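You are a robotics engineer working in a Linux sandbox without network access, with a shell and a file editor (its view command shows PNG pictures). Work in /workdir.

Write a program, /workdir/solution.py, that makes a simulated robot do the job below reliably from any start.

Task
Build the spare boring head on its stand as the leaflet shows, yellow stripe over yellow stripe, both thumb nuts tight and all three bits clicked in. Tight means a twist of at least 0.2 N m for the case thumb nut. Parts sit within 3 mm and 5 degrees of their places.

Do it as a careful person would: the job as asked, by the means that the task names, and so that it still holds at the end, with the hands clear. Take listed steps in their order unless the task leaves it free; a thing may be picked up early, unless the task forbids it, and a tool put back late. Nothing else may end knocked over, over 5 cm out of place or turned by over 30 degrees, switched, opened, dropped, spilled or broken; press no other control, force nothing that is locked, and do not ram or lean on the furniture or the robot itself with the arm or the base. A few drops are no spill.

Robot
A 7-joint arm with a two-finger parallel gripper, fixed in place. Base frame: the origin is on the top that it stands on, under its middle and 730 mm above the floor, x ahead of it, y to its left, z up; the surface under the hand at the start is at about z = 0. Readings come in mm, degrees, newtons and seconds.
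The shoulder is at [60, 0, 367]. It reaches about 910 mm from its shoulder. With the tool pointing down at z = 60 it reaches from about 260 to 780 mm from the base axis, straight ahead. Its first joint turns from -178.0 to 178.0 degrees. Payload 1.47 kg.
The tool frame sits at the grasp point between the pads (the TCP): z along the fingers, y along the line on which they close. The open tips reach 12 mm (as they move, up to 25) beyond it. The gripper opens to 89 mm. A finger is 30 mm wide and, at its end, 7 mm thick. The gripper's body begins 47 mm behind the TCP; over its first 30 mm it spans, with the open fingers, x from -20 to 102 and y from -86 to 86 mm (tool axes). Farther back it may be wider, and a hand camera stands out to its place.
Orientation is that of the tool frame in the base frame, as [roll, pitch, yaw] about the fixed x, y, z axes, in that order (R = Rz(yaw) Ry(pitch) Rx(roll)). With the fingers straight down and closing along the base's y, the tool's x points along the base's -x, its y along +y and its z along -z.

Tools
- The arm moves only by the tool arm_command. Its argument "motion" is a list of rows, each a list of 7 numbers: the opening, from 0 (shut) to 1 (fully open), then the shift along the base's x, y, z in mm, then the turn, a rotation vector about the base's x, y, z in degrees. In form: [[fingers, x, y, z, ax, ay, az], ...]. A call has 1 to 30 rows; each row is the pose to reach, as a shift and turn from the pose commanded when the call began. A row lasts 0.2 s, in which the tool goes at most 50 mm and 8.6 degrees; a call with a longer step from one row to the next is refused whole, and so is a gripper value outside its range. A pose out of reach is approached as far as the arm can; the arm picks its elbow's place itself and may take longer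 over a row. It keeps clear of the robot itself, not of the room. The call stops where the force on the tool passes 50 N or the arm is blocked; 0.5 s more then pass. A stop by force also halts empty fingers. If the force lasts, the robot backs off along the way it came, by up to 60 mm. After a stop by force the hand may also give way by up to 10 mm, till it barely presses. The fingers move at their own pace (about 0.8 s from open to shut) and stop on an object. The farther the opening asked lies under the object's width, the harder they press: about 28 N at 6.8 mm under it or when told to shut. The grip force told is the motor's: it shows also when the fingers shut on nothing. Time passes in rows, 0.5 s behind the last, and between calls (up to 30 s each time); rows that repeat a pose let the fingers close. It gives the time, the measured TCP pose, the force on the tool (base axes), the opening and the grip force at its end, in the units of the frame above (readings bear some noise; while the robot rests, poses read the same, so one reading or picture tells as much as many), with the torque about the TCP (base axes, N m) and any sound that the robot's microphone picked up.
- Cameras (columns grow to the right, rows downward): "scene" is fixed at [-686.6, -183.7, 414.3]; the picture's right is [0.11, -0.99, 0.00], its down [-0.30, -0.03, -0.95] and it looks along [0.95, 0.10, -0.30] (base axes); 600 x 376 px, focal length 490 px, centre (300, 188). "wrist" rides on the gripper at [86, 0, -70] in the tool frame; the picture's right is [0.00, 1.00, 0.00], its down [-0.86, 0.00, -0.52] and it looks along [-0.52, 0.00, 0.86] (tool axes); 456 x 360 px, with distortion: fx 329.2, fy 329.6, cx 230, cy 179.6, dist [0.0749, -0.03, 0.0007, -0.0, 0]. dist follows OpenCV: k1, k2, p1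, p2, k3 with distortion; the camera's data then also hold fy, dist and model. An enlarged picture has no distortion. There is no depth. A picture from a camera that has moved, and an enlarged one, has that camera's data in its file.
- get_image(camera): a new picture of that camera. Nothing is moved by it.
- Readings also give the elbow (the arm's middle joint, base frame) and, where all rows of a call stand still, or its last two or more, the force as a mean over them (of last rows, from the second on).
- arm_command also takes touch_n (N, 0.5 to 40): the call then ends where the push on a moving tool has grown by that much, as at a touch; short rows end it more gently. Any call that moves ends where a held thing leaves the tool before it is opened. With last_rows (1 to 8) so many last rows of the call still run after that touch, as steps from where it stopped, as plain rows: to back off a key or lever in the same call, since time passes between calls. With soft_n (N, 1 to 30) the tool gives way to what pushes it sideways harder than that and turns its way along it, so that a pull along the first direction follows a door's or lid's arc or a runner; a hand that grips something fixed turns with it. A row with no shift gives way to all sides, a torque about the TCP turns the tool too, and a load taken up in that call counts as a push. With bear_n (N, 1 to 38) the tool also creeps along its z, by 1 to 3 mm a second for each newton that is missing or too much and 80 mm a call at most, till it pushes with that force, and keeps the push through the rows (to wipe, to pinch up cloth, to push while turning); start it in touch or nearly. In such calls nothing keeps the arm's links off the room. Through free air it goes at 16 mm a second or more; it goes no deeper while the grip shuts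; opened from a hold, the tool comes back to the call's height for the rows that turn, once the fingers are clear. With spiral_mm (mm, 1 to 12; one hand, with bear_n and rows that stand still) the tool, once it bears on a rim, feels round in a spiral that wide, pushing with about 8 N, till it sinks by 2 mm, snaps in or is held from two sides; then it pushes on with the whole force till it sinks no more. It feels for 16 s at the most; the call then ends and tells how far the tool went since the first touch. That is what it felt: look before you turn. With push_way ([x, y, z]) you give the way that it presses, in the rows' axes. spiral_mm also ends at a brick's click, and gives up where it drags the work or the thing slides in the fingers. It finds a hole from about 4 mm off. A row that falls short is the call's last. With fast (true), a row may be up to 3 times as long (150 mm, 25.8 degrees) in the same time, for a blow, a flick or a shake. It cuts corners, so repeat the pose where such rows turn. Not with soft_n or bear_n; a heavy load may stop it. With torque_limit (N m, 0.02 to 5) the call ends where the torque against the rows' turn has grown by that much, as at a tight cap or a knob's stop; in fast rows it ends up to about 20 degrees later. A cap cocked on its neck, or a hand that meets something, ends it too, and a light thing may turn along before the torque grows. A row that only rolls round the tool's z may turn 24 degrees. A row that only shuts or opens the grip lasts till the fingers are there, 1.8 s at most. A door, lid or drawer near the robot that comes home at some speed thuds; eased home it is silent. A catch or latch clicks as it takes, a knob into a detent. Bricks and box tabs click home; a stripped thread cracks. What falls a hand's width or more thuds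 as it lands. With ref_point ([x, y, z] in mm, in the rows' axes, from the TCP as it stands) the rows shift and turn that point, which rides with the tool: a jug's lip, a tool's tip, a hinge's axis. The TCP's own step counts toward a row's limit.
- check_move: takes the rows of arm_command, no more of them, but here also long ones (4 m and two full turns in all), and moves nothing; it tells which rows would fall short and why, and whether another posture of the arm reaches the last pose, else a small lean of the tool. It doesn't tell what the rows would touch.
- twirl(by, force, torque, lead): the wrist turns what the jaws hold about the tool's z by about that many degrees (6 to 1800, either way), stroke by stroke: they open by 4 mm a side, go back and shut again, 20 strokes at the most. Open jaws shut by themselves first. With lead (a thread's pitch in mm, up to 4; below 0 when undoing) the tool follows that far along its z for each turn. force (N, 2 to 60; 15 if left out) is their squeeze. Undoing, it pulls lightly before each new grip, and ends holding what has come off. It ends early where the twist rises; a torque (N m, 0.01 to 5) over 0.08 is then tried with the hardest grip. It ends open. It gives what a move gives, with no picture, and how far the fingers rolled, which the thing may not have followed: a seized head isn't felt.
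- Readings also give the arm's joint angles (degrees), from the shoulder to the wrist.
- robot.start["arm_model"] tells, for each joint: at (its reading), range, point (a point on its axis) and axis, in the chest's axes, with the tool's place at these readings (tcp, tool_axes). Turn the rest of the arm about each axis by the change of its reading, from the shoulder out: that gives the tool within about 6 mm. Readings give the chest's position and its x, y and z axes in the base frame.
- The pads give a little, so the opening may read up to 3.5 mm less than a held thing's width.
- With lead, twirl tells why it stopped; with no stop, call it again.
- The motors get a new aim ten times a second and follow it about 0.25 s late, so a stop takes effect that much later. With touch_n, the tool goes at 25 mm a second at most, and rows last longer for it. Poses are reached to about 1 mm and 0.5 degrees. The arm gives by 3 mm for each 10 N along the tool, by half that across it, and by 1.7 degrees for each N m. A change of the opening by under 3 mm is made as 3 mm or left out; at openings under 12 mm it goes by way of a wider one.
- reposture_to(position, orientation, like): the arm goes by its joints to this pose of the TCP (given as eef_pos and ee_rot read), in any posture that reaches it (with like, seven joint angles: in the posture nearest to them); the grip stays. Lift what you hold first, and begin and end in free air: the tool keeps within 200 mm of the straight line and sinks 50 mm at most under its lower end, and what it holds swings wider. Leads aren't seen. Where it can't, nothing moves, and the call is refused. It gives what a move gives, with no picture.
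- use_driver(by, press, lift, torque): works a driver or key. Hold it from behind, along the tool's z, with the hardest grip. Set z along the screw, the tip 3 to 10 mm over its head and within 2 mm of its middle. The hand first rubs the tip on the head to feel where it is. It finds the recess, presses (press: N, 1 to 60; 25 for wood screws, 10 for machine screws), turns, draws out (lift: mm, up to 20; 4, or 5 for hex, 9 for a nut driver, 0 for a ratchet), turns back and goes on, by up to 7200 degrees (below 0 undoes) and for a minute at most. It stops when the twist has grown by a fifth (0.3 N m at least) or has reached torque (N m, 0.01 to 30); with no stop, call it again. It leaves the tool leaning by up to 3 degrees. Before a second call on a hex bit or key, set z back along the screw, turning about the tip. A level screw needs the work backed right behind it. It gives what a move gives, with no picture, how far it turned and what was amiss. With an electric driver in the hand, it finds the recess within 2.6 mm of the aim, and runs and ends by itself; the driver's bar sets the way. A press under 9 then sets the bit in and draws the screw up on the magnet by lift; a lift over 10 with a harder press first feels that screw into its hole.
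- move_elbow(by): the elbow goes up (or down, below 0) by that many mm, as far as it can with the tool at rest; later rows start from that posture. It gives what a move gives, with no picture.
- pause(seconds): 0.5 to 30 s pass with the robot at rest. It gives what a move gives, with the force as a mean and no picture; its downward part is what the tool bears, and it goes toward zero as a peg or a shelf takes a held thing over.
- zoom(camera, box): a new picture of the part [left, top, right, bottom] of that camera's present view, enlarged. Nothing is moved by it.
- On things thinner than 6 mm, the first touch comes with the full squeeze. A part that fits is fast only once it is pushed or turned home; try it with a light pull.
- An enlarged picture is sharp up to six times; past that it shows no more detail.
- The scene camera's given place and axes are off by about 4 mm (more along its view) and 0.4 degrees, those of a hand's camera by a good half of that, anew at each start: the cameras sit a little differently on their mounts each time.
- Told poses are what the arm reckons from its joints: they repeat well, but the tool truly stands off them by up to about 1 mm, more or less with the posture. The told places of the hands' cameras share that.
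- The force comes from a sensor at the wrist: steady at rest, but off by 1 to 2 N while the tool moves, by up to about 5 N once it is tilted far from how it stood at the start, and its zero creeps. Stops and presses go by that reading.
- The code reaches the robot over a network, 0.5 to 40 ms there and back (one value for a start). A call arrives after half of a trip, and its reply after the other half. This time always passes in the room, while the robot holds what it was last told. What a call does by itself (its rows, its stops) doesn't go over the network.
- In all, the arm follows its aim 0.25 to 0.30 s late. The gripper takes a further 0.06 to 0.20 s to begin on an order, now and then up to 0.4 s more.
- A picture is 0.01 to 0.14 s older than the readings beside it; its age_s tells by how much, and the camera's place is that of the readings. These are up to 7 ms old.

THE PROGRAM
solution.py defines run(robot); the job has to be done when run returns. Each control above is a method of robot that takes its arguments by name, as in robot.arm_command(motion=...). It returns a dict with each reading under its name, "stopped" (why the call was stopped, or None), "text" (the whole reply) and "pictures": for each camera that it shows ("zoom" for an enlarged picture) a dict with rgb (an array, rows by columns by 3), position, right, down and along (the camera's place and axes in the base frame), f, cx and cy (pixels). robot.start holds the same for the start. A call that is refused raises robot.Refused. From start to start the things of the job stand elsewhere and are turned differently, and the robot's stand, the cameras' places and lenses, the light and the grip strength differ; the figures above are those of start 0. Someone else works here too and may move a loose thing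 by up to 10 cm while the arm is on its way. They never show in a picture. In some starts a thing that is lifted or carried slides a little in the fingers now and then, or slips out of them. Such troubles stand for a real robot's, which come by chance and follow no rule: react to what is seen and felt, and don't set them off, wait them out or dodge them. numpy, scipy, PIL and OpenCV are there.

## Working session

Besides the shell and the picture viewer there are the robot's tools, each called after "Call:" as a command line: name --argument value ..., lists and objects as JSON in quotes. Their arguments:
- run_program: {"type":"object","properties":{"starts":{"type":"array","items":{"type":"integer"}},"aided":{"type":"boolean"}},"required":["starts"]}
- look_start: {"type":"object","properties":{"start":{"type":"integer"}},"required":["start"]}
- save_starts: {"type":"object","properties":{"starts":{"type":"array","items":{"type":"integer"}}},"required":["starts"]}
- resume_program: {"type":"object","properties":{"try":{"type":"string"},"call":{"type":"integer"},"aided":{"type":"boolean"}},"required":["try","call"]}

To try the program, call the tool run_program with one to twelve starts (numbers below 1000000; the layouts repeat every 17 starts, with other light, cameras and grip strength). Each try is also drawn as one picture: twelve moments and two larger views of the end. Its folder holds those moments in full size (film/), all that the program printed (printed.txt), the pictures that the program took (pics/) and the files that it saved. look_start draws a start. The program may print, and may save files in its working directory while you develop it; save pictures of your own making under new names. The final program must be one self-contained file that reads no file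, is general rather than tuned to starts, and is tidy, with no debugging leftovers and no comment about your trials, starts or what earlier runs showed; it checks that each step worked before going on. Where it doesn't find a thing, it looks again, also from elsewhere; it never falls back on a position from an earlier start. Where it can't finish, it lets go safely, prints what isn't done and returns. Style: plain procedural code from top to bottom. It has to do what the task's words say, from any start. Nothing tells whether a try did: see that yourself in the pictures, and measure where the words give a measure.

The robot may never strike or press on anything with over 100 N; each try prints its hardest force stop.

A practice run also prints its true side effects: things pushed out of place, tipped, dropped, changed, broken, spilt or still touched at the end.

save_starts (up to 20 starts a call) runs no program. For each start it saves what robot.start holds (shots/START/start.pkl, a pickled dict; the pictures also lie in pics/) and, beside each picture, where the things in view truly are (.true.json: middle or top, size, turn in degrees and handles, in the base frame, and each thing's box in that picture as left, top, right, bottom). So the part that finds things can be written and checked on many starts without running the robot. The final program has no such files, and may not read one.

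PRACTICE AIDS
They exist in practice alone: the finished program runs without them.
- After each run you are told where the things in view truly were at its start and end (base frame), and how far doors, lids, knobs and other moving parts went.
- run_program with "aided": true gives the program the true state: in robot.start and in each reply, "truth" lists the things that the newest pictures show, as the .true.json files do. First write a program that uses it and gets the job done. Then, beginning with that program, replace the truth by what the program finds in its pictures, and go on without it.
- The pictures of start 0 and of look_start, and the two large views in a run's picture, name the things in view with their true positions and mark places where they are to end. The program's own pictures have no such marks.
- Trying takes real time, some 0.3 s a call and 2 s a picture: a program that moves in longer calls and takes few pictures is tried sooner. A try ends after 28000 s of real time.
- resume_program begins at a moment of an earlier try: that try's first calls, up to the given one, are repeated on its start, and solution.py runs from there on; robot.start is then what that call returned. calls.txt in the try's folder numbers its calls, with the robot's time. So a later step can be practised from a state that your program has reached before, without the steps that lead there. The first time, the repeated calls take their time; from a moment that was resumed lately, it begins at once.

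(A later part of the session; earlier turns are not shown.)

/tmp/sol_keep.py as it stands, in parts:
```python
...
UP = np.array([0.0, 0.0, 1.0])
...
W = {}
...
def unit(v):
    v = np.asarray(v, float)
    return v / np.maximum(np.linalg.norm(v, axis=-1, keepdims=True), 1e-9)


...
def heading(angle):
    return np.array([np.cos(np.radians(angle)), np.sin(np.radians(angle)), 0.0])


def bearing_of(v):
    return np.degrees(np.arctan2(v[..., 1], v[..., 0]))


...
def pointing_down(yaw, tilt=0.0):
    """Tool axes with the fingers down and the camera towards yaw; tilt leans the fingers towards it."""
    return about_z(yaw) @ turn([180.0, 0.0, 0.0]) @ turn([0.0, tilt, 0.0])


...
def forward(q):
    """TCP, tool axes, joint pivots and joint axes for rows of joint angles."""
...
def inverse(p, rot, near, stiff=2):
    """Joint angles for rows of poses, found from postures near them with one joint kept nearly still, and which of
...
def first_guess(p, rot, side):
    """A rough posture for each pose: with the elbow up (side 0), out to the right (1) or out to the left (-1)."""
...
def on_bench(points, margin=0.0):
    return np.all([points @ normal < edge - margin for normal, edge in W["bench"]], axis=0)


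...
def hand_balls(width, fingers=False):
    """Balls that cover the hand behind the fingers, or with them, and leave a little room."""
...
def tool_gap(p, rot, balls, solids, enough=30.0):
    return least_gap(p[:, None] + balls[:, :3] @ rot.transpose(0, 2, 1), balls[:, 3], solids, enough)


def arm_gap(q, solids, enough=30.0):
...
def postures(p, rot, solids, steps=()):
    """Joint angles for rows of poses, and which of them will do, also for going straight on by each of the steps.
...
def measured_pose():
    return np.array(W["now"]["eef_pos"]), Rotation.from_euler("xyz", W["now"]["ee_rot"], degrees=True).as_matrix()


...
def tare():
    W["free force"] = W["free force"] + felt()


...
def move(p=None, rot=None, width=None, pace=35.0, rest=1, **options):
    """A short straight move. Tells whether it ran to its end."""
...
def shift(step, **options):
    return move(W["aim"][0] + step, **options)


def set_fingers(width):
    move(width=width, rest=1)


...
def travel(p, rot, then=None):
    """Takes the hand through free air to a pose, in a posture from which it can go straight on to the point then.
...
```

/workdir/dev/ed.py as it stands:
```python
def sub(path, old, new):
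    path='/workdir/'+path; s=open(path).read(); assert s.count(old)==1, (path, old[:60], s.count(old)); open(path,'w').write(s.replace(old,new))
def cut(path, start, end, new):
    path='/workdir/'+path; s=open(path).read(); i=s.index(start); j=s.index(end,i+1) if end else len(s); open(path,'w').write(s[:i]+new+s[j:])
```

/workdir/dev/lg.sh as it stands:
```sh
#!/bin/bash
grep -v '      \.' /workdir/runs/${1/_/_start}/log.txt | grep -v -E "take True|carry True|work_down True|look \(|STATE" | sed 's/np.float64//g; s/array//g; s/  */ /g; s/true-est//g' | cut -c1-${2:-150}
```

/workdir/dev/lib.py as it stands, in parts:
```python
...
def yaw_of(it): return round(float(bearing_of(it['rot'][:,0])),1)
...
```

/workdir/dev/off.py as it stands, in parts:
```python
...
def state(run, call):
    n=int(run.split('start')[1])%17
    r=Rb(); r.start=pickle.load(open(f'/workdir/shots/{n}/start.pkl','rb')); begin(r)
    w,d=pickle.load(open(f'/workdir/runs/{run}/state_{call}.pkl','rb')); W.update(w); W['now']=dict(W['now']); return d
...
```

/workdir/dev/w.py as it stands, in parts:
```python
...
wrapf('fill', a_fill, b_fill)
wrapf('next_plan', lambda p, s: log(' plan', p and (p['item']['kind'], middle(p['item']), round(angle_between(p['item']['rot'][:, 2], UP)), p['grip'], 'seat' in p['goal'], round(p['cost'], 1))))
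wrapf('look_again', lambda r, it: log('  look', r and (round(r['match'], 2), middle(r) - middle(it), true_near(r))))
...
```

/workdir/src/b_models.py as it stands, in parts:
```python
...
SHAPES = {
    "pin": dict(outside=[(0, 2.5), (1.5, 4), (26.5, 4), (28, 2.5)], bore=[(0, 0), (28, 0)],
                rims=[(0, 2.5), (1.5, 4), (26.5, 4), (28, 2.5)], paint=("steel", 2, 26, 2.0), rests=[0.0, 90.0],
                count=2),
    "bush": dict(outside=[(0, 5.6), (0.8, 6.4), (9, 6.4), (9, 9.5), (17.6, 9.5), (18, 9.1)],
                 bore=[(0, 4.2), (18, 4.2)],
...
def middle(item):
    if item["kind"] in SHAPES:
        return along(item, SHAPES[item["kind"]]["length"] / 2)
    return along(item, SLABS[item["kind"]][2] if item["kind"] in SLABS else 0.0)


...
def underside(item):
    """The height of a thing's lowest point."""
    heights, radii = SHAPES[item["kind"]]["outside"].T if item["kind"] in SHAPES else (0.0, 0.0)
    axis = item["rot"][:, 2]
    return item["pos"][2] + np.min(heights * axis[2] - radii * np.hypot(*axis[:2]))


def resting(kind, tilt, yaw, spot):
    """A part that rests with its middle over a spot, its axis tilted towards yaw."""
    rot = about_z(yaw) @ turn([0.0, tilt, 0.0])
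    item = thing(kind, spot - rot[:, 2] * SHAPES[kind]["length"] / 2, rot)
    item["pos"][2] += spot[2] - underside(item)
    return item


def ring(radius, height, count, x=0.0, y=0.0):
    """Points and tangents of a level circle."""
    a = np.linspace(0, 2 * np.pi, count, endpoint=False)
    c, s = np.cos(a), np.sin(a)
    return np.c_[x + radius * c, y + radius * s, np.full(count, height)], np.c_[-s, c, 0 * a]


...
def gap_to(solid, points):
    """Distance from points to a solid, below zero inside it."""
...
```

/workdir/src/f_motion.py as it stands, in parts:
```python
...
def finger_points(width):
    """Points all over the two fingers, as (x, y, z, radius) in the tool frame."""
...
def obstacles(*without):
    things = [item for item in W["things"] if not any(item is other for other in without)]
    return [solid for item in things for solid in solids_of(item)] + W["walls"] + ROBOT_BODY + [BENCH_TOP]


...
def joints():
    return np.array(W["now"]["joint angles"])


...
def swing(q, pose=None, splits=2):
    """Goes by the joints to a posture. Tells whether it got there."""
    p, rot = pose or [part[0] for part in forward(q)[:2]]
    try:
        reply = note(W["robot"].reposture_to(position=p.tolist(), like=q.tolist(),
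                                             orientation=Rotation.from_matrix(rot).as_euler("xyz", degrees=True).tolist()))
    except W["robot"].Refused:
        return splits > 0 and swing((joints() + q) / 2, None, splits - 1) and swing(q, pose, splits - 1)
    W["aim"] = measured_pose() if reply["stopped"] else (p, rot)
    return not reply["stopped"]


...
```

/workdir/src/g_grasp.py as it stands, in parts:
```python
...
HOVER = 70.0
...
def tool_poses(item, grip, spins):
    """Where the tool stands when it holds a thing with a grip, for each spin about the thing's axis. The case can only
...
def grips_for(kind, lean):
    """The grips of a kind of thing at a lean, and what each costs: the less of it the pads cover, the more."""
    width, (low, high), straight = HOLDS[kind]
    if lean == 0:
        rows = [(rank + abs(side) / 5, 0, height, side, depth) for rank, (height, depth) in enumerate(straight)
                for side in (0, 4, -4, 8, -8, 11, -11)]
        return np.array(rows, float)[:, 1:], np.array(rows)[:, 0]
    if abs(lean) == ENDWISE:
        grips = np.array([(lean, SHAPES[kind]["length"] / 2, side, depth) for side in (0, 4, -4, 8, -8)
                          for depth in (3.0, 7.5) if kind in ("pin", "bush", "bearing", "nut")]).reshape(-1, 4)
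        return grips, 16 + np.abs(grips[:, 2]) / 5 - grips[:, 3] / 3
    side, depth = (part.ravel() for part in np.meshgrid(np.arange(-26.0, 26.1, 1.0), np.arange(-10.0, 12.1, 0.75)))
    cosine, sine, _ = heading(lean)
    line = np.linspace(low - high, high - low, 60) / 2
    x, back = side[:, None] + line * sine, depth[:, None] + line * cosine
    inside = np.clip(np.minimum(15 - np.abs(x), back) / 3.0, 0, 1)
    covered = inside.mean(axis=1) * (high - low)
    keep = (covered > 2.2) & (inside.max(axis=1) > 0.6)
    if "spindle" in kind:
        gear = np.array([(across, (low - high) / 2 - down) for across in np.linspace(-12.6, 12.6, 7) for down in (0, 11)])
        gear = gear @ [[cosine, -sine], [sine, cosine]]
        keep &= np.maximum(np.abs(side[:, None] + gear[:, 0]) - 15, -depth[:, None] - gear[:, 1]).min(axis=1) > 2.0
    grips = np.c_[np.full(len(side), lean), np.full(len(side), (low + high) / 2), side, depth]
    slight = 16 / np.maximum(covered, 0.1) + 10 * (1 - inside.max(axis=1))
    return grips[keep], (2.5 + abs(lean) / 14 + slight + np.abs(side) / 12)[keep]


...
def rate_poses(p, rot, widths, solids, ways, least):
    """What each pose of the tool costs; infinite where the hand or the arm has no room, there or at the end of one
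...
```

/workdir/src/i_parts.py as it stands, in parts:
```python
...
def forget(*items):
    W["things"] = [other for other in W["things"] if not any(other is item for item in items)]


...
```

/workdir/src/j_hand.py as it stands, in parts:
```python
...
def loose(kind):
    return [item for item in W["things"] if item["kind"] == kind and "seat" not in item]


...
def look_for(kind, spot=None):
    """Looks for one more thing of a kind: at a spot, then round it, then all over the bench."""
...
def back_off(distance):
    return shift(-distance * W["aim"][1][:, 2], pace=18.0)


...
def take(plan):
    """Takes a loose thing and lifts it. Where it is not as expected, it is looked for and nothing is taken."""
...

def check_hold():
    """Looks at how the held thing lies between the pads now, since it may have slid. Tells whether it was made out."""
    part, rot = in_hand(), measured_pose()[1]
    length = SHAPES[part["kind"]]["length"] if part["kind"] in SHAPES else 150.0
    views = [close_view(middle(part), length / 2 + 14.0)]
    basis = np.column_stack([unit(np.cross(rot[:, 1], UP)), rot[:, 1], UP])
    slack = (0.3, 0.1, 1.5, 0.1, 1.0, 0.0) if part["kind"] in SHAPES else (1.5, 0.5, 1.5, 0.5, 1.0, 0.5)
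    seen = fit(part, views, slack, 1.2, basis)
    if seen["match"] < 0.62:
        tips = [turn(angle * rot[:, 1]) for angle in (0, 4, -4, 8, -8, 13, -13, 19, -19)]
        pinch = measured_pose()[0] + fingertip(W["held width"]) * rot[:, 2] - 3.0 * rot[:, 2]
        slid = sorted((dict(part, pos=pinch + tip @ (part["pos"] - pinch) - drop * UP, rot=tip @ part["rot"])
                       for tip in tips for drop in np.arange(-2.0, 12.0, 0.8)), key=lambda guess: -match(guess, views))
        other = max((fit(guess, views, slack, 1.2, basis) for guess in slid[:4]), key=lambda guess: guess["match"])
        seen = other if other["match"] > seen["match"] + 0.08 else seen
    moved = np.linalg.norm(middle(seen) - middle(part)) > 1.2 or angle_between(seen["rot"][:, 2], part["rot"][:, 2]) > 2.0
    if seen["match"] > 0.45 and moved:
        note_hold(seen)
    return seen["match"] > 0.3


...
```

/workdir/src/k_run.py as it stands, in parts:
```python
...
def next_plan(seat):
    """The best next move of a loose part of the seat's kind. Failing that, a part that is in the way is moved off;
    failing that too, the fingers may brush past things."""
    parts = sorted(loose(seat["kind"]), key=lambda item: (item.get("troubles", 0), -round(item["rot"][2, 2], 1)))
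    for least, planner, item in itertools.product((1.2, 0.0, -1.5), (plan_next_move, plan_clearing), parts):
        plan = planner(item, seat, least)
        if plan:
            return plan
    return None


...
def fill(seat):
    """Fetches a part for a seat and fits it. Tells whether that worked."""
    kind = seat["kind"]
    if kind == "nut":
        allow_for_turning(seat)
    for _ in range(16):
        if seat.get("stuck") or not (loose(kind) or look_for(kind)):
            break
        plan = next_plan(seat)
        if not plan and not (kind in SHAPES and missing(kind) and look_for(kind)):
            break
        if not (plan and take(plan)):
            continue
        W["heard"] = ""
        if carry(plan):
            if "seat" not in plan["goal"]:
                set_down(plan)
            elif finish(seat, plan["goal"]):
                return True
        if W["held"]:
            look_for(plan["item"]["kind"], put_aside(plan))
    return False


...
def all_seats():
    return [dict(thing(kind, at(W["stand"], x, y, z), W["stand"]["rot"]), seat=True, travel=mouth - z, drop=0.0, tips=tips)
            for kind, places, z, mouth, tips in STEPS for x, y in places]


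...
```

```bash
cd /workdir; cat > /tmp/e1.py <<'E'
import sys; sys.path.insert(0,'dev')
from ed import *
sub('src/f_motion.py','''    """Goes by the joints to a posture. Tells whether it got there."""
    p, rot = pose or [part[0] for part in forward(q)[:2]]
    try:''','''    """Goes by the joints to a posture. Tells whether it got there. A swing that would take the tool far off a straight
    line, or below its ends, is made in halves, since the arm would pick another way for it."""
    path, tools, _, _ = forward(np.linspace(joints(), q, 9))
    p, rot = pose or (path[-1], tools[-1])
    if np.linalg.norm(path - np.linspace(path[0], path[-1], 9), axis=1).max() > 140 or path[:, 2].min() < path[::8, 2].min() - 15:
        return swing((joints() + q) / 2, None, splits) and swing(q, pose, splits)
    try:''')
sub('src/g_grasp.py','''    inside = np.clip(np.minimum(15 - np.abs(x), back) / 3.0, 0, 1)
''','''    inside = np.clip((np.minimum(15 - np.abs(x), back) - 3.5 * (kind == "cup bit")) / 3.0, 0, 1)
''')
open('src/g_grasp.py','a').write('''

def outline_of(part):
    points = np.vstack([ring(r, h, 12)[0] for h, r in SHAPES[part["kind"]]["outside"]])
    return part["pos"] + points @ part["rot"].T


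def shoving_pose(part, way, yaw, tilt, aside):
    """Where the shut fingers stand, low down and just behind a part, to shove it along a way."""
    rot, ahead, across = pointing_down(yaw, tilt), unit(way), np.cross(UP, unit(way))
    outline, fingers = outline_of(part), finger_points(0.0)[:, :3] @ rot.T
    height = underside(part) + 2.0 - fingers[:, 2].min()
    front = (fingers[fingers[:, 2] + height < outline[:, 2].max() + 3.0] @ ahead).max()
    centre = (fingers[fingers[:, 2] < fingers[:, 2].min() + 4.0] @ across).mean()
    return ((outline @ ahead).min() - front - 3.0) * ahead + (middle(part) @ across - centre + aside) * across + height * UP, rot


def plan_shove(part, least):
    """A level stroke of the shut fingers that shoves a hemmed-in part towards the open, or None."""
    solids, outline = obstacles(part), outline_of(part) + 1.5 * UP
    ways = np.array([length * heading(angle) for length in (0, 40, 70, 110) for angle in range(0, 360, 15)])
    room = np.min([gap_to(solid, middle(part) + ways + height * UP) for solid in solids[:-1] for height in (0, 70)], axis=0)
    jam = np.max([-gap_to(solid, outline + share * ways[:, None]).min(axis=1) for solid in solids
                  for share in np.linspace(0.1, 1, 10)], axis=0)
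    merit = np.minimum(room, 70) - 0.1 * np.linalg.norm(ways, axis=1) - 4 * np.maximum(jam, 0)
    for k in np.argsort(-merit):
        if room[k] > room[0] + 8 and jam[k] < max(jam[0], 0) + 2.5 and on_bench(middle(part) + ways[k], 70.0):
            styles = np.array(list(itertools.product(bearing_of(ways[k]) + np.arange(0, 360, 45), (0, 25, -25, 45, -45), (0, 4, -4))))
            p, rot = (np.array(rows) for rows in zip(*[shoving_pose(part, ways[k], *style) for style in styles]))
            back = -HOVER * rot[:, :, 2]
            costs = rate_poses(p, rot, [0.0], solids, [back, ways[k] / 2 + 5 * UP, ways[k] + 5 * UP, ways[k] + back], least)
            costs += np.abs(styles[:, 1]) / 15 + np.abs(styles[:, 2]) / 2 + 6 * (np.arange(len(p)) // 15 % 2)
            if np.isfinite(costs.min()):
                return dict(item=part, pose=(p[costs.argmin()], rot[costs.argmin()]), way=ways[k])
    return None
''')
E
python3 /tmp/e1.py; ls runs/045_start2/*.pkl | tr '\n' ' '; dev/lg.sh 045_2 | tail -12; cat src/i_parts.py src/h_survey.py
```

```text
runs/045_start2/hold_1036.pkl runs/045_start2/hold_1059.pkl runs/045_start2/hold_185.pkl runs/045_start2/hold_203.pkl runs/045_start2/hold_222.pkl runs/045_start2/hold_308.pkl runs/045_start2/hold_327.pkl runs/045_start2/hold_346.pkl runs/045_start2/hold_363.pkl runs/045_start2/hold_415.pkl runs/045_start2/hold_439.pkl runs/045_start2/hold_458.pkl runs/045_start2/hold_477.pkl runs/045_start2/hold_496.pkl runs/045_start2/hold_515.pkl runs/045_start2/hold_624.pkl runs/045_start2/hold_690.pkl runs/045_start2/hold_757.pkl runs/045_start2/hold_819.pkl runs/045_start2/hold_838.pkl runs/045_start2/hold_856.pkl runs/045_start2/hold_945.pkl runs/045_start2/state_1023.pkl runs/045_start2/state_1046.pkl runs/045_start2/state_1072.pkl runs/045_start2/state_172.pkl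 runs/045_start2/state_191.pkl runs/045_start2/state_210.pkl runs/045_start2/state_246.pkl runs/045_start2/state_314.pkl runs/045_start2/state_402.pkl runs/045_start2/state_428.pkl runs/045_start2/state_445.pkl runs/045_start2/state_464.pkl runs/045_start2/state_611.pkl runs/045_start2/state_677.pkl runs/045_start2/state_741.pkl runs/045_start2/state_766.pkl runs/045_start2/state_934.pkl [1046 1463s] plan ('drill', ([170.2, 124.3, 34.1]), 0, ([-15. , 22. , 2. , -2.5]), True, (11.5))
[1059 1483s] hold True 0.63 5 fit-nom [ 1.8 -0.2 -1.1] 3.8 NOM  [ 2.6 -0.1 -0.2] tilt 1 vs 0.3 NOW  [ 2.7 -0.1 0.9] tilt 1 vs 3.6
[1072 1501s] click_in True
[1072 1501s] FILLED drill
[1072 1501s] plan ('cup bit', ([ 26.4, 236.1, 12.3]), 75, ([-15. , 49.5, -12. , 4.2]), True, (21.1))
[1088 1529s] inspect True
[1129 1555s] inspect True
[1129 1555s] look_for True
[1129 1555s] take False
[1129 1555s] plan None
[1129 1555s] FAILED cup bit
[1130 1584s] END


# ---------------------------------------------------------------- finding the parts

COLOURS = {"bronze": lambda bright, red, yellow: (red > 0.29) & (red < 0.52) & (yellow > 0.4),
           "brass": lambda bright, red, yellow: (red > 0.08) & (red < 0.3) & (yellow > 0.55),
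           "orange": lambda bright, red, yellow: (red > 0.46) & (yellow > 0.2),
           "red": lambda bright, red, yellow: (red > 0.17) & (yellow < 0.2),
           "black": lambda bright, red, yellow: (bright < -0.65) & (np.abs(red) < 0.2),
           "cream": lambda bright, red, yellow: (bright > -0.55) & (np.abs(red) < 0.15) & (yellow < 0.25),
           "steel": lambda bright, red, yellow: (np.abs(red) < 0.12) & (np.abs(yellow) < 0.2)}


def colour_match(item, views):
    """How well the views show a part's colour where it should be, from 0 to 1."""
    shape = SHAPES[item["kind"]]
    colour, low, high, radius = shape["paint"]
    spots = np.vstack([ring(radius, height, 24)[0] for height in (low, high)]
                      + [ring(np.interp(height, *shape["outside"].T), height, 24)[0]
                         for height in np.linspace(low + 1, high - 1, 4) if high > low])
    right = []
    for view in views:
        eye = camera_of(view)[0]
        points = item["pos"] + spots[unhidden(shape, spots, (eye - item["pos"]) @ item["rot"])] @ item["rot"].T
        if len(points):
            nearby = np.array([[0, 0], [1, 1], [1, -1], [-1, 1], [-1, -1]]) * 0.7 / pixel_size(view, points[0])
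            bright, red, yellow = tints(sample(view["rgb"], project(view, points) + nearby[:, None]))
            around = project(view, middle(item) + np.vstack([ring(r, 0.0, 20)[0] for r in (20, 26, 32)]))
            bright -= np.median(tints(sample(view["rgb"], np.clip(around, 0, np.array(view["open"].shape[::-1]) - 1)))[0])
            seen = shows(view, points) & ~hidden_by(item.get("behind", []), points, eye)
            right += list(COLOURS[colour](bright, red, yellow).any(axis=0)[seen])
    return min(np.mean(right) / (0.3 if colour == "red" else 0.6), 1.0) if len(right) > 8 else 0.75


def pin_match(pin, views):
    """From 0 to 1, how well the views show what tells a pin from print and from the edges of other things: it is
    plain along its length, and unless it stands, both its flanks and both its ends show."""
    changes, found, total = [], np.full(4, 1.5), np.full(4, 3.0)
    for view in views:
        eye = camera_of(view)[0]
        facing = bearing_of((eye - pin["pos"]) @ pin["rot"])
        lines = [stretch(4 * heading(facing + a) + 3 * UP, 4 * heading(facing + a) + 24 * UP, 12)[0] for a in (-35, 0, 35)]
        lines = pin["pos"] + np.array(lines) @ pin["rot"].T
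        seen = shows(view, lines) & ~hidden_by(pin.get("behind", []), lines, eye)
        changes += list(np.abs(np.diff(tints(sample(softened(view), project(view, lines)))[0]))[seen[:, 1:] & seen[:, :-1]])
        points, normals, hits = edge_hits(pin, view)
        way = unit(project(view, middle(pin)) - project(view, pin["pos"]))
        offsets = project(view, points) - project(view, middle(pin))
        sides = np.where(np.abs(normals @ way) > 0.7, offsets @ way > 0, 2 + (offsets @ [way[1], -way[0]] > 0))
        found, total = found + np.bincount(sides, hits, 4), total + np.bincount(sides, minlength=4)
    plain = np.clip((0.11 - sum(changes) / max(len(changes), 1)) / 0.05, 0, 1)
    return plain * (1.0 if abs(pin["rot"][2, 2]) > 0.999 else min((found / total).min() / 0.42, 1.0))


def likeness(item, views):
    """How much a fitted part looks like its kind, apart from its edges, from 0 to 1."""
    return colour_match(item, views) * (pin_match(item, views) if item["kind"] == "pin" else 1.0)


def busy_spots(views, cells, least):
    """The cells round which the views show at least so many corners, each with its best views and the solids that may hide it."""
    solids, sizes, amounts = ROBOT_BODY + [solid for item in W["things"] for solid in solids_of(item)[:3]], [], []
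    for view in (coarser(view, cells.mean(axis=0)) for view in views):
        seen = shows(view, cells) & ~hidden_by(solids, cells + 6 * UP, view["place"])
        sizes.append(np.where(seen, np.linalg.norm(cells - view["place"], axis=1) / view["f"], np.inf))
        ways = np.array([cv2.blur(np.clip(way / 20 - 1, 0, 1, dtype=np.float32), (41, 41)) for way in edge_maps(view)])
        corners = np.minimum(ways[:4], ways[4:]).max(axis=0)
        amounts.append(sample(corners, project(view, cells)) - np.percentile(corners, 35))
    spots = []
    for cell, size, amount in zip(cells, np.transpose(sizes), np.transpose(amounts)):
        best = [k for k in np.argsort(size)[:4] if np.isfinite(size[k])]
        if len(best) >= min(len(views), 2) and np.median(amount[best]) > least:
            spots.append((cell, [views[k] for k in best], [solid for solid in solids if gap_to(solid, cell) < 45 + 55 * (solid["half"].max() > 20)]))
    return spots


def tops_under(spot, margin):
    """The heights of the tops on which a part within margin of a spot could rest, with what they belong to."""
    tops = [(0.0, "bench")]
    for item in W["things"]:
        for solid in solids_of(item)[:3:2] if item["kind"] in SLABS else []:
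            gap = gap_to(dict(solid, half=solid["half"] * [1, 1, 100]), spot)
            if gap < margin:
                tops = (tops if gap > -margin else []) + [(solid["centre"][2] + solid["half"][2], item["kind"])]
    return tops


def guesses(kind, spot, tilts, yaw_step):
    """All the ways in which a part could rest at a spot with these tilts, and how odd each would be."""
    shape = SHAPES[kind]
    for top, owner in tops_under(spot, 12.0):
        for tilt in tilts:
            odd = 0.06 * (top > 0) + 0.02 * (tilt > 0) + 0.04 * (tilt not in shape["rests"])
            for yaw in [0] if tilt % 180 == 0 else np.arange(0, 180 if (kind, tilt) == ("pin", 90) else 360, yaw_step):
                yield dict(resting(kind, tilt, yaw, np.r_[spot[:2], top]), odd=odd, sunk=False)
        if 0 in tilts and owner in shape.get("sunk", {}):
            yield dict(resting(kind, 0, 0, np.r_[spot[:2], shape["sunk"][owner]]), odd=0.0, sunk=True)


NUDGES = np.vstack([np.diag([9.0, 7.0, 1.7, 2.0]), np.diag([18.0, 14.0, 3.4, 0.0])[:3]])


def refit(item, views, rounds=0):
    """Fits a resting part: an upright one can only slide, any other can also turn and tip. As a gleam or a shadow can
    pass for an edge, that is tried anew for some rounds from poses near the best: tipped, turned or shifted."""
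    if abs(item["rot"][2, 2]) > 0.999:
        return fit(item, views, (4, 4, 0.3, 0, 0, 0), 2.0)
    slack = (4, 4, 1.5, 4, 4, 10)
    best = fit(item, views, slack, 2.0)
    for _ in range(rounds):
        tilt, yaw = angle_between(best["rot"][:, 2], UP), bearing_of(best["rot"][:, 2])
        spot = np.r_[middle(best)[:2], underside(item)]
        poses = [resting(item["kind"], tilt + tip, yaw + twist, spot + about_z(yaw) @ [ahead, aside, 0.0])
                 for tip, twist, aside, ahead in [*NUDGES, *-NUDGES]]
        other = max((fit({**item, **pose}, views, slack, 1.2) for pose in poses), key=lambda guess: guess["match"])
        if other["match"] < best["match"] + 0.03:
            break
        best = other
    return best


def has_room(item):
    """Whether the axis of a part keeps out of all the things that are known."""
    spine = np.array([along(item, height) for height in np.linspace(4.0, SHAPES[item["kind"]]["length"] - 4.0, 9)])
    others = [other for other in W["things"] if other["kind"] in SHAPES or not item["sunk"]]
    return all(gap_to(solid, spine).min() > 2.0 for other in others for solid in solids_of(other)
               if np.linalg.norm(other["pos"] - item["pos"]) < 320)


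def candidates_for(kind, spots, tilts):
    """The likeliest places of a kind of part, each fitted and with its match."""
    rough = [(search(dict(guess, behind=solids), views[:3], 12.0), views) for spot, views, solids in spots
             for guess in guesses(kind, spot, tilts, 15 if len(spots) > 12 else 8)]
    rough = sorted(rough, key=lambda pair: pair[0]["odd"] - pair[0]["match"])[:900]
    rough = list(itertools.islice((pair for pair in rough if has_room(pair[0])), 120))
    rough = sorted(((item["match"] * colour_match(item, views), item, views) for item, views in rough),
                   key=lambda triple: triple[1]["odd"] - triple[0])
    found = []
    for score, item, views in rough:
        near = [np.linalg.norm(middle(item) - middle(other)) < 12 for other in found]
        if score > 0.14 and sum(near) < 4 and len(found) < (20 if kind == "pin" else 8) + 4 * missing(kind):
            item = refit(item, views, 3 * (len(found) < 6))
            score = (item["match"] + 1.3 * search(item, views, 1.5)["match"]) / 2 / SHAPES[kind].get("whole", 1.0)
            shown = np.mean([len(visible_edges(item, view, 1.0)[0]) / len(edges_of(item, view["place"])[0]) for view in views])
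            let_downs = sum(np.linalg.norm(middle(item) - spot) < 15 for spot in W["tried in vain"])
            score *= likeness(item, views) * min(shown / 0.6, 1.0)
            found.append(dict(item, match=score - item["odd"] - 0.07 * min(let_downs, 2)))
    return found


def missing(kind):
    return SHAPES[kind]["count"] - sum(item["kind"] == kind for item in W["things"])


def find_parts(views, cells, limits):
    """Adds to the known things those missing parts that the views show in the cells. It tries them upright, then
    lying, then leaning; limits are the matches that it is content with after each of these. Gives the places
    where a part that is still missing might be, the likeliest first."""
    candidates = []
    for stage, enough in zip(("upright", "lying", "leaning"), limits):
        kinds = [kind for kind in SHAPES if missing(kind)]
        least = -1.0 if len(cells) < 12 else 0.025 if stage == "lying" else 0.045
        spots = busy_spots(views, cells, least) if kinds and views and len(cells) else []
        for kind in kinds:
            tilts = [tilt for tilt in SHAPES[kind]["rests"] if (tilt % 180 == 0) == (stage == "upright")]
            candidates += candidates_for(kind, spots, [22.0, 45.0, 66.0] if stage == "leaning" else tilts)
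        for item in sorted(candidates, key=lambda item: (0.25 - item["match"]) * len(sketch(item["kind"], 45)[0]) ** 0.3):
            if item["match"] > enough and missing(item["kind"]) and has_room(item):
                W["things"].append(item)
    return [middle(item) for item in sorted(candidates, key=lambda item: -item["match"])
            if missing(item["kind"]) and has_room(item)]


def loose_parts():
    return [item for item in W["things"] if item["kind"] in SHAPES and "seat" not in item]


def forget(*items):
    W["things"] = [other for other in W["things"] if not any(other is item for item in items)]


def inspect(spot):
    """Looks closely at a spot for whatever part is missing. Tells whether it saw the spot."""
    views = close_looks(spot, 55.0)
    known = list(W["things"])
    find_parts(views, bench_cells(spot, 33.0), (0.7, 0.7, 0.42))
    for item in W["things"][len(known):]:
        item["sure"] = True
    return bool(views)


def take_stock(views, cells, hunches):
    """Finds the missing parts in these views and takes a close look at each find that is not plain. While parts
    are missing after that, it looks at up to so many other likely places."""
    for _ in range(6):
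        places = find_parts(views, cells, (0.5, 0.42, 0.36))
        unsure = [item for item in loose_parts() if not item.get("sure") and (item["odd"] > 0 or item["match"] < 0.56)]
        for item in unsure:
            forget(item)
            if not inspect(middle(item)):
                W["things"].append(dict(item, sure=True))
            cells = cells[np.linalg.norm((cells - middle(item))[:, :2], axis=1) > 24]
        if not unsure:
            break
    for _ in range(hunches):
        if places and any(missing(kind) for kind in SHAPES):
            inspect(places[0])
            places = [place for place in places if np.linalg.norm(place - places[0]) > 25]


# ---------------------------------------------------------------- looking over the bench

def look_round(azimuth):
    """Turns the hand once round, high up and close to the column, and gives what it saw."""
    radius = 240 if arm_gap(tucked(azimuth, 240, 0)[None], ROBOT_BODY)[0] > 10 else 290
    rolls = np.linspace(-168, 168, 9) * (1 if joints()[6] < 0 else -1)
    return [wide_view() for roll in rolls if swing(tucked(azimuth, radius, roll))]


def bench_cells(centre=COLUMN, radius=880.0):
    """Points all over the bench, within a radius of a centre, where a part could lie."""
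    cells = level_grid(radius, 22.0) + [centre[0], centre[1], 14.0]
    cells = cells[on_bench(cells, 5.0) & (np.linalg.norm((cells - centre)[:, :2], axis=1) < radius)]
    for item in W["things"]:
        if item["kind"] in SLABS:
            for solid in solids_of(item)[:3]:
                cells[gap_to(solid, cells) < 0, 2] = solid["centre"][2] + solid["half"][2] + 10
    return cells


def viewpoints(cells, wanted):
    """Poses of the tool from which each cell is seen a wanted number of times, from different sides."""
    grid = [(a, r, roll, tilt) for a in range(-165, 166, 15) for r in (250, 340, 430, 520, 610)
            for roll in (0, 60, -60, 115, -115, 160, -160) for tilt in (0, 22)]
    p = np.array([COLUMN + r * heading(a) + 325 * UP for a, r, _, _ in grid])
    rot = np.array([pointing_down(a + roll, tilt) for a, _, roll, tilt in grid])
    near = np.linalg.norm(p[:, None, :2] - cells[::5, :2], axis=-1).min(axis=1) < 330
    p, rot = p[near], rot[near]
    q, good = inverse(p, rot, first_guess(p, rot, 0))
    solids = obstacles()
    good[good] = body_gap(q[good], solids, W["full width"]) > 25
    p, rot = p[good], rot[good]
    rays = cells - (p + rot @ LENS_PLACE)[:, None]
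    local = rays @ rot @ LENS_AXES.T
    x, y = (local[..., k] / np.maximum(local[..., 2], 1.0) for k in (0, 1))
    seen = (np.abs(x) < 0.61) & (np.abs(y) < 0.47) & ((y < 0.12) | (np.abs(x) < 0.33))
    blocking = [solid for solid in solids if solid["half"].max() > 9 and solid is not BENCH_TOP]
    for k in range(len(p)):
        seen[k, seen[k]] = ~hidden_by(blocking, cells[seen[k]], p[k] + rot[k] @ LENS_PLACE)
    worth = seen * np.clip((720 - np.linalg.norm(rays, axis=-1)) / 220, 0, 1)
    rays, need, chosen = unit(rays), np.full(len(cells), float(wanted)), []
    while len(chosen) < 16:
        gains = np.minimum(worth, need) @ need
        best = gains.argmax()
        if gains[best] < 5:
            break
        chosen.append(best)
        need = np.maximum(need - worth[best], 0)
        worth[seen[best] & (np.sum(rays * rays[best], axis=-1) > np.cos(np.radians(14)))] = 0
    chosen.sort(key=lambda k: bearing_of(p[k] - COLUMN), reverse=bool(joints()[0] > 0))
    return [(p[k], rot[k]) for k in chosen]


def survey(cells, wanted=2.5):
    set_fingers(W["full width"])
    return [wide_view() for p, rot in viewpoints(cells, wanted) if travel(p, rot)]


def close_looks(spot, radius):
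    """Two enlarged views of a spot, from close by and from different sides."""
    rot = np.array([pointing_down(yaw, tilt) for tilt in (0, 22, -15) for yaw in range(0, 360, 15)] * 2)
    distance, rays = np.repeat([230.0, 330.0], len(rot) // 2), rot @ LENS_AXES[2]
    eyes = spot - distance[:, None] * rays
    p = eyes - rot @ LENS_PLACE
    q, good = postures(p, rot, obstacles())
    good[good] = body_gap(q[good], obstacles(), W["full width"]) > 20
    others = [solid for solid in obstacles()[:-1] if 4 < gap_to(solid, spot) < 250]
    around = spot + level_grid(10.0, 10.0)
    costs = np.array([6 * hidden_by(others, around, eye).mean() if fine else np.inf for eye, fine in zip(eyes, good)])
    costs += distance / 70 + np.abs(q[:, 4]) / 60
    views = []
    set_fingers(W["full width"])
    for _ in range(5):
        best = np.argmin(costs + np.abs(q - joints()).max(axis=1) / 150)
        if len(views) == 2 or np.isinf(costs[best]):
            break
        if travel(p[best], rot[best]):
            views.append(close_view(spot, radius))
            costs += np.maximum(45 - angle_between(rays, rays[best]), 0) / 7
        costs[best] = np.inf
    return views
```

```bash
cd /workdir; cat > /tmp/e2.py <<'E'
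import sys; sys.path.insert(0,'dev')
from ed import *
sub('src/j_hand.py','''def check_hold():''','''def shove(plan):
    """Shoves a part along with the shut fingers, and looks where it has got to."""
    item, (p, rot) = plan["item"], plan["pose"]
    set_fingers(0.0)
    if not travel(p - HOVER * rot[:, 2], rot, p):
        return
    tare()
    if move(p, pace=4.0, touch_n=3.0) or (p - measured_pose()[0]) @ rot[:, 2] < 2.5:
        shift(plan["way"] + 0.7 * UP, pace=4.0, touch_n=7.0)
    spot = middle(item) + (measured_pose()[0] - p) * [1, 1, 0]
    back_off(HOVER)
    forget(item)
    look_for(item["kind"], spot)


def check_hold():''')
sub('src/k_run.py','''    """The best next move of a loose part of the seat's kind. Failing that, a part that is in the way is moved off;
    failing that too, the fingers may brush past things."""
    parts = sorted(loose(seat["kind"]), key=lambda item: (item.get("troubles", 0), -round(item["rot"][2, 2], 1)))
    for least, planner, item in itertools.product((1.2, 0.0, -1.5), (plan_next_move, plan_clearing), parts):
''','''    """The best next move of a loose part of the seat's kind. Failing that, a part that is in the way is moved off,
    or the fingers go closer to things, or the part is shoved into the open."""
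    parts = sorted(loose(seat["kind"]), key=lambda item: (item.get("troubles", 0), -round(item["rot"][2, 2], 1)))
    ways = [(plan_next_move, 1.2), (plan_clearing, 1.2), (plan_next_move, 0.0), (plan_clearing, 0.0), (plan_shove, 1.2),
            (plan_next_move, -1.5), (plan_clearing, -1.5), (plan_shove, 0.0)]
    for (planner, least), item in itertools.product(ways, parts):
''')
sub('src/k_run.py','''        if not (plan and take(plan)):
            continue
''','''        if plan and "way" in plan:
            shove(plan)
        if not (plan and "grip" in plan and take(plan)):
            continue
''')
sub('src/g_grasp.py','''def plan_shove(part, least):
    """A level stroke of the shut fingers that shoves a hemmed-in part towards the open, or None."""
''','''def plan_shove(part, seat, least):
    """A level stroke of the shut fingers that shoves a hemmed-in part towards the open, or None."""
    if seat["kind"] not in SHAPES or part.get("sunk"):
        return None
''')
sub('dev/w.py',"""p['grip'], 'seat' in p['goal'], round(p['cost'], 1))))""","""*((p['grip'], 'seat' in p['goal'], round(p['cost'], 1)) if 'grip' in p else ('SHOVE', p['way'], p['pose'][0], p['pose'][1][:, 2])))))""")
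E
python3 /tmp/e2.py; cat > dev/t19.py <<'E'
exec(open('/workdir/dev/off.py').read())
def P(p): 
    print(p and (p['item']['kind'], middle(p['item']), *((p['grip'], 'seat' in p['goal'], round(p['cost'], 1), tool_poses(p['item'],p['grip'],[p['take']])[1][0][:,2]) if 'grip' in p else ('SHOVE', p['way'], p['pose'][0], p['pose'][1][:, 2],p['pose'][1][:, 1]))), round(time.time()-t0,1))
def seat_of(kind): return [s for s in all_seats() if s['kind']==kind][-1]
if __name__=='__main__':
    state('045_start12',401); W['tried in vain']=[]; t0=time.time()
    for t in loose('pin'): print(t['pos'],t['rot'][:,2])
    print(W['stand']['pos'])
    P(next_plan(seat_of('pin')))
    state('045_start2',1072); W['tried in vain']=[]; t0=time.time()
    c=loose('cup bit')[0]; print(c['pos'],c['rot'][:,2])
    P(next_plan(seat_of('cup bit')))
    for yaw in range(0,360,45):
        c.update(resting('cup bit',74.5,yaw,np.array([40,195,0.]))); t0=time.time()
        print(yaw,end=' '); P(next_plan(seat_of('cup bit')))
E
python3 dev/t19.py
```

```text
[214.38 512.19   4.39] [ 0.99 -0.15  0.04]
[258.12 398.46   0.  ]
('pin', array([228.2 , 510.03,   5.01]), 'SHOVE', array([-70.,   0.,   0.]), array([262.41, 512.47,  30.79]), array([-0.3 , -0.3 , -0.91]), array([ 0.71, -0.71,  0.  ])) 40.0
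[  1.07 224.12   4.72] [0.87 0.41 0.26]
None 32.1
0 None 28.5
45 None 27.1
90 None 41.0
135 None 25.6
180 None 25.2
225 None 25.0
270 None 23.9
315 None 23.6
```

```bash
cd /workdir; cat > dev/t20.py <<'E'
exec(open('/workdir/dev/t19.py').read().split("if __name__")[0])
state('045_start2',1072); W['tried in vain']=[]; t0=time.time()
part=loose('cup bit')[0]
print(W['limits'].T)
for t in W['things']:
    if np.linalg.norm(middle(t)-middle(part))<350: print(t['kind'],middle(t),yaw_of(t))
print([ (w['centre']-w['rot']@(np.sign(w['centre']@w['rot'])*[3000,3000,0])) for w in W['walls']], W['bench'])
solids, outline = obstacles(part), outline_of(part) + 1.5 * UP
ways = np.array([length * heading(angle) for length in (0, 40, 70, 110) for angle in range(0, 360, 15)])
room = np.min([gap_to(solid, middle(part) + ways + height * UP) for solid in solids[:-1] for height in (0, 70)], axis=0)
jam = np.max([-gap_to(solid, outline + share * ways[:, None]).min(axis=1) for solid in solids for share in np.linspace(0.1, 1, 10)], axis=0)
merit = np.minimum(room, 70) - 0.1 * np.linalg.norm(ways, axis=1) - 4 * np.maximum(jam, 0)
print(room[0],jam[0])
for k in np.argsort(-merit)[:30]:
    styles = np.array(list(itertools.product(bearing_of(ways[k]) + np.arange(0, 360, 45), (0, 25, -25, 45, -45), (0, 4, -4))))
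    p, rot = (np.array(rows) for rows in zip(*[shoving_pose(part, ways[k], *style) for style in styles]))
    back = -HOVER * rot[:, :, 2]
    a=tool_gap(p,rot,hand_balls(0),solids,15)>0
    b=tool_gap(p+1.5*UP,rot,finger_points(0),solids[:-1],8)>1.2
    q,c=postures(p,rot,solids); _,c2=postures(p,rot,solids,[back,back*0+ways[k]])
    print(ways[k],room[k].round(),jam[k].round(1),a.sum(),(a&b).sum(),(a&b&c).sum(),(a&b&c2).sum())
E
python3 dev/t20.py
```

```text
[[-175. -116. -175.   -3. -175.  -95. -175.]
 [ 175.  118.  175.  181.  175.  178.  175.]]
bit holder [170.4 123.9  22. ] -2.1
cup bit [ 26.38 236.06  12.34] 25.3
pin [349.44 153.49  58.  ] 0.3
nut [331.5  141.41 105.  ] 0.3
[array([  907.47, -2995.99,     0.  ]), array([3001.3 , -284.71,   -0.  ])] [(array([-1., -0., -0.]), np.float64(113.87856798948599)), (array([1., 0., 0.]), np.float64(898.121432010514)), (array([ 0., -1., -0.]), np.float64(302.0669674088202)), (array([-0.,  1.,  0.]), np.float64(517.9330325911799))]
25.056941759099857 -1.1554833039269283
[-18.12  67.61   0.  ] 93.0 -1.2 0 0 0 0
[49.5 49.5  0. ] 75.0 -1.2 0 0 0 0
[18.12 67.61  0.  ] 93.0 -1.2 0 0 0 0
[ 0. 70.  0.] 95.0 -1.2 0 0 0 0
[-49.5  49.5   0. ] 75.0 -1.2 0 0 0 0
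[-35.    60.62   0.  ] 86.0 -1.2 0 0 0 0
[35.   60.62  0.  ] 86.0 -1.2 0 0 0 0
[ 0. 40.  0.] 65.0 -1.2 0 0 0 0
[-10.35  38.64   0.  ] 64.0 -1.2 0 0 0 0
[10.35 38.64  0.  ] 64.0 -1.2 0 0 0 0
[77.78 77.78  0.  ] 103.0 -1.2 0 0 0 0
[95.26 55.    0.  ] 80.0 -1.2 0 0 0 0
[  0. 110.   0.] 135.0 -1.2 0 0 0 0
[-28.47 106.25   0.  ] 131.0 -1.2 0 0 0 0
[ 28.47 106.25   0.  ] 131.0 -1.2 0 0 0 0
[55.   95.26  0.  ] 120.0 -1.2 0 0 0 0
[-55.    95.26   0.  ] 120.0 -1.2 0 0 0 0
[-77.78  77.78   0.  ] 103.0 -1.2 0 0 0 0
[-95.26  55.     0.  ] 80.0 -1.2 0 0 0 0
[-20.    34.64   0.  ] 60.0 -1.2 0 0 0 0
[20.   34.64  0.  ] 60.0 -1.2 0 0 0 0
[-60.62  35.     0.  ] 60.0 -1.2 0 0 0 0
[60.62 35.    0.  ] 60.0 -1.2 0 0 0 0
[28.28 28.28  0.  ] 53.0 -1.2 0 0 0 0
[-28.28  28.28   0.  ] 53.0 -1.2 0 0 0 0
[-106.25   28.47    0.  ] 54.0 -1.2 5 5 0 0
[106.25  28.47   0.  ] 54.0 -1.2 4 4 0 0
[-34.64  20.     0.  ] 45.0 -1.2 0 0 0 0
[34.64 20.    0.  ] 45.0 -1.2 0 0 0 0
[-67.61  18.12   0.  ] 43.0 -1.2 5 5 0 0
```

```bash
cd /workdir; cat >> dev/t20.py <<'E'
print()
k=24*3+1
styles = np.array(list(itertools.product(bearing_of(ways[k]) + np.arange(0, 360, 45), (0, 25, -25, 45, -45), (0,))))
p, rot = (np.array(rows) for rows in zip(*[shoving_pose(part, ways[k], *style) for style in styles]))
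for s,pp,r in zip(styles,p,rot):
    g=[tool_gap(pp[None],r[None],hand_balls(0),[so],15)[0] for so in solids]
    if min(g)>-25:
        q,ok=inverse(pp,r,first_guess(pp[None],r[None],0))
        print(s,pp,round(min(g)),solids[np.argmin(g)]['centre'],q[0].round(),ok,arm_gap(q,solids))
E
python3 dev/t20.py | tail -22
```

```text
[20.   34.64  0.  ] 60.0 -1.2 0 0 0 0
[-60.62  35.     0.  ] 60.0 -1.2 0 0 0 0
[60.62 35.    0.  ] 60.0 -1.2 0 0 0 0
[28.28 28.28  0.  ] 53.0 -1.2 0 0 0 0
[-28.28  28.28   0.  ] 53.0 -1.2 0 0 0 0
[-106.25   28.47    0.  ] 54.0 -1.2 5 5 0 0
[106.25  28.47   0.  ] 54.0 -1.2 4 4 0 0
[-34.64  20.     0.  ] 45.0 -1.2 0 0 0 0
[34.64 20.    0.  ] 45.0 -1.2 0 0 0 0
[-67.61  18.12   0.  ] 43.0 -1.2 5 5 0 0

[ 60. -25.   0.] [-31.25 219.    29.98] -14 [ 5. 35. 85.] [104.  21.   1. 155.  39.  28.   6.] [ True] [-22.56]
[ 60. -45.   0.] [-39.71 222.7   29.42] -6 [   0.    0. -500.] [ 95.  32.   0. 140.  32.  51.   6.] [ True] [8.41]
[105.   0.   0.] [-25.87 222.06  25.91] -22 [ 5. 35. 85.] [111.  20.   0. 171.  -0. -11.   6.] [ True] [-29.59]
[105. -25.   0.] [-25.3  219.93  29.98] -6 [ 5. 35. 85.] [110.  22.   0. 152.   4.  31.   1.] [ True] [-40.74]
[105. -45.   0.] [-31.32 226.75  29.42] -6 [   0.    0. -500.] [109.  36.   0. 132.   4.  58.   1.] [ True] [-38.44]
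[150. -45.   0.] [-29.16 225.53  29.42] -23 [ 5. 35. 85.] [125.  34.  -0. 136. -21.  54.  -5.] [ True] [-94.68]
[240.  45.   0.] [-39.71 222.7   29.42] -2 [-95. 165. 300.] [  95.   32.    0.  140.   32.   51. -174.] [False] [8.33]
[285.   0.   0.] [-25.87 222.06  25.91] -22 [ 5. 35. 85.] [ 111.   20.    0.  171.   -0.  -11. -174.] [False] [-29.65]
[285.  25.   0.] [-25.3  219.93  29.98] -6 [ 5. 35. 85.] [ 110.   22.    0.  152.    4.   31. -179.] [False] [-40.85]
[285.  45.   0.] [-31.32 226.75  29.42] 6 [-95. 165. 300.] [ 109.   36.    0.  132.    4.   58. -179.] [False] [-38.54]
[330.  45.   0.] [-29.16 225.53  29.42] -23 [ 5. 35. 85.] [125.  34.  -0. 136. -21.  54. 175.] [False] [-94.62]
```

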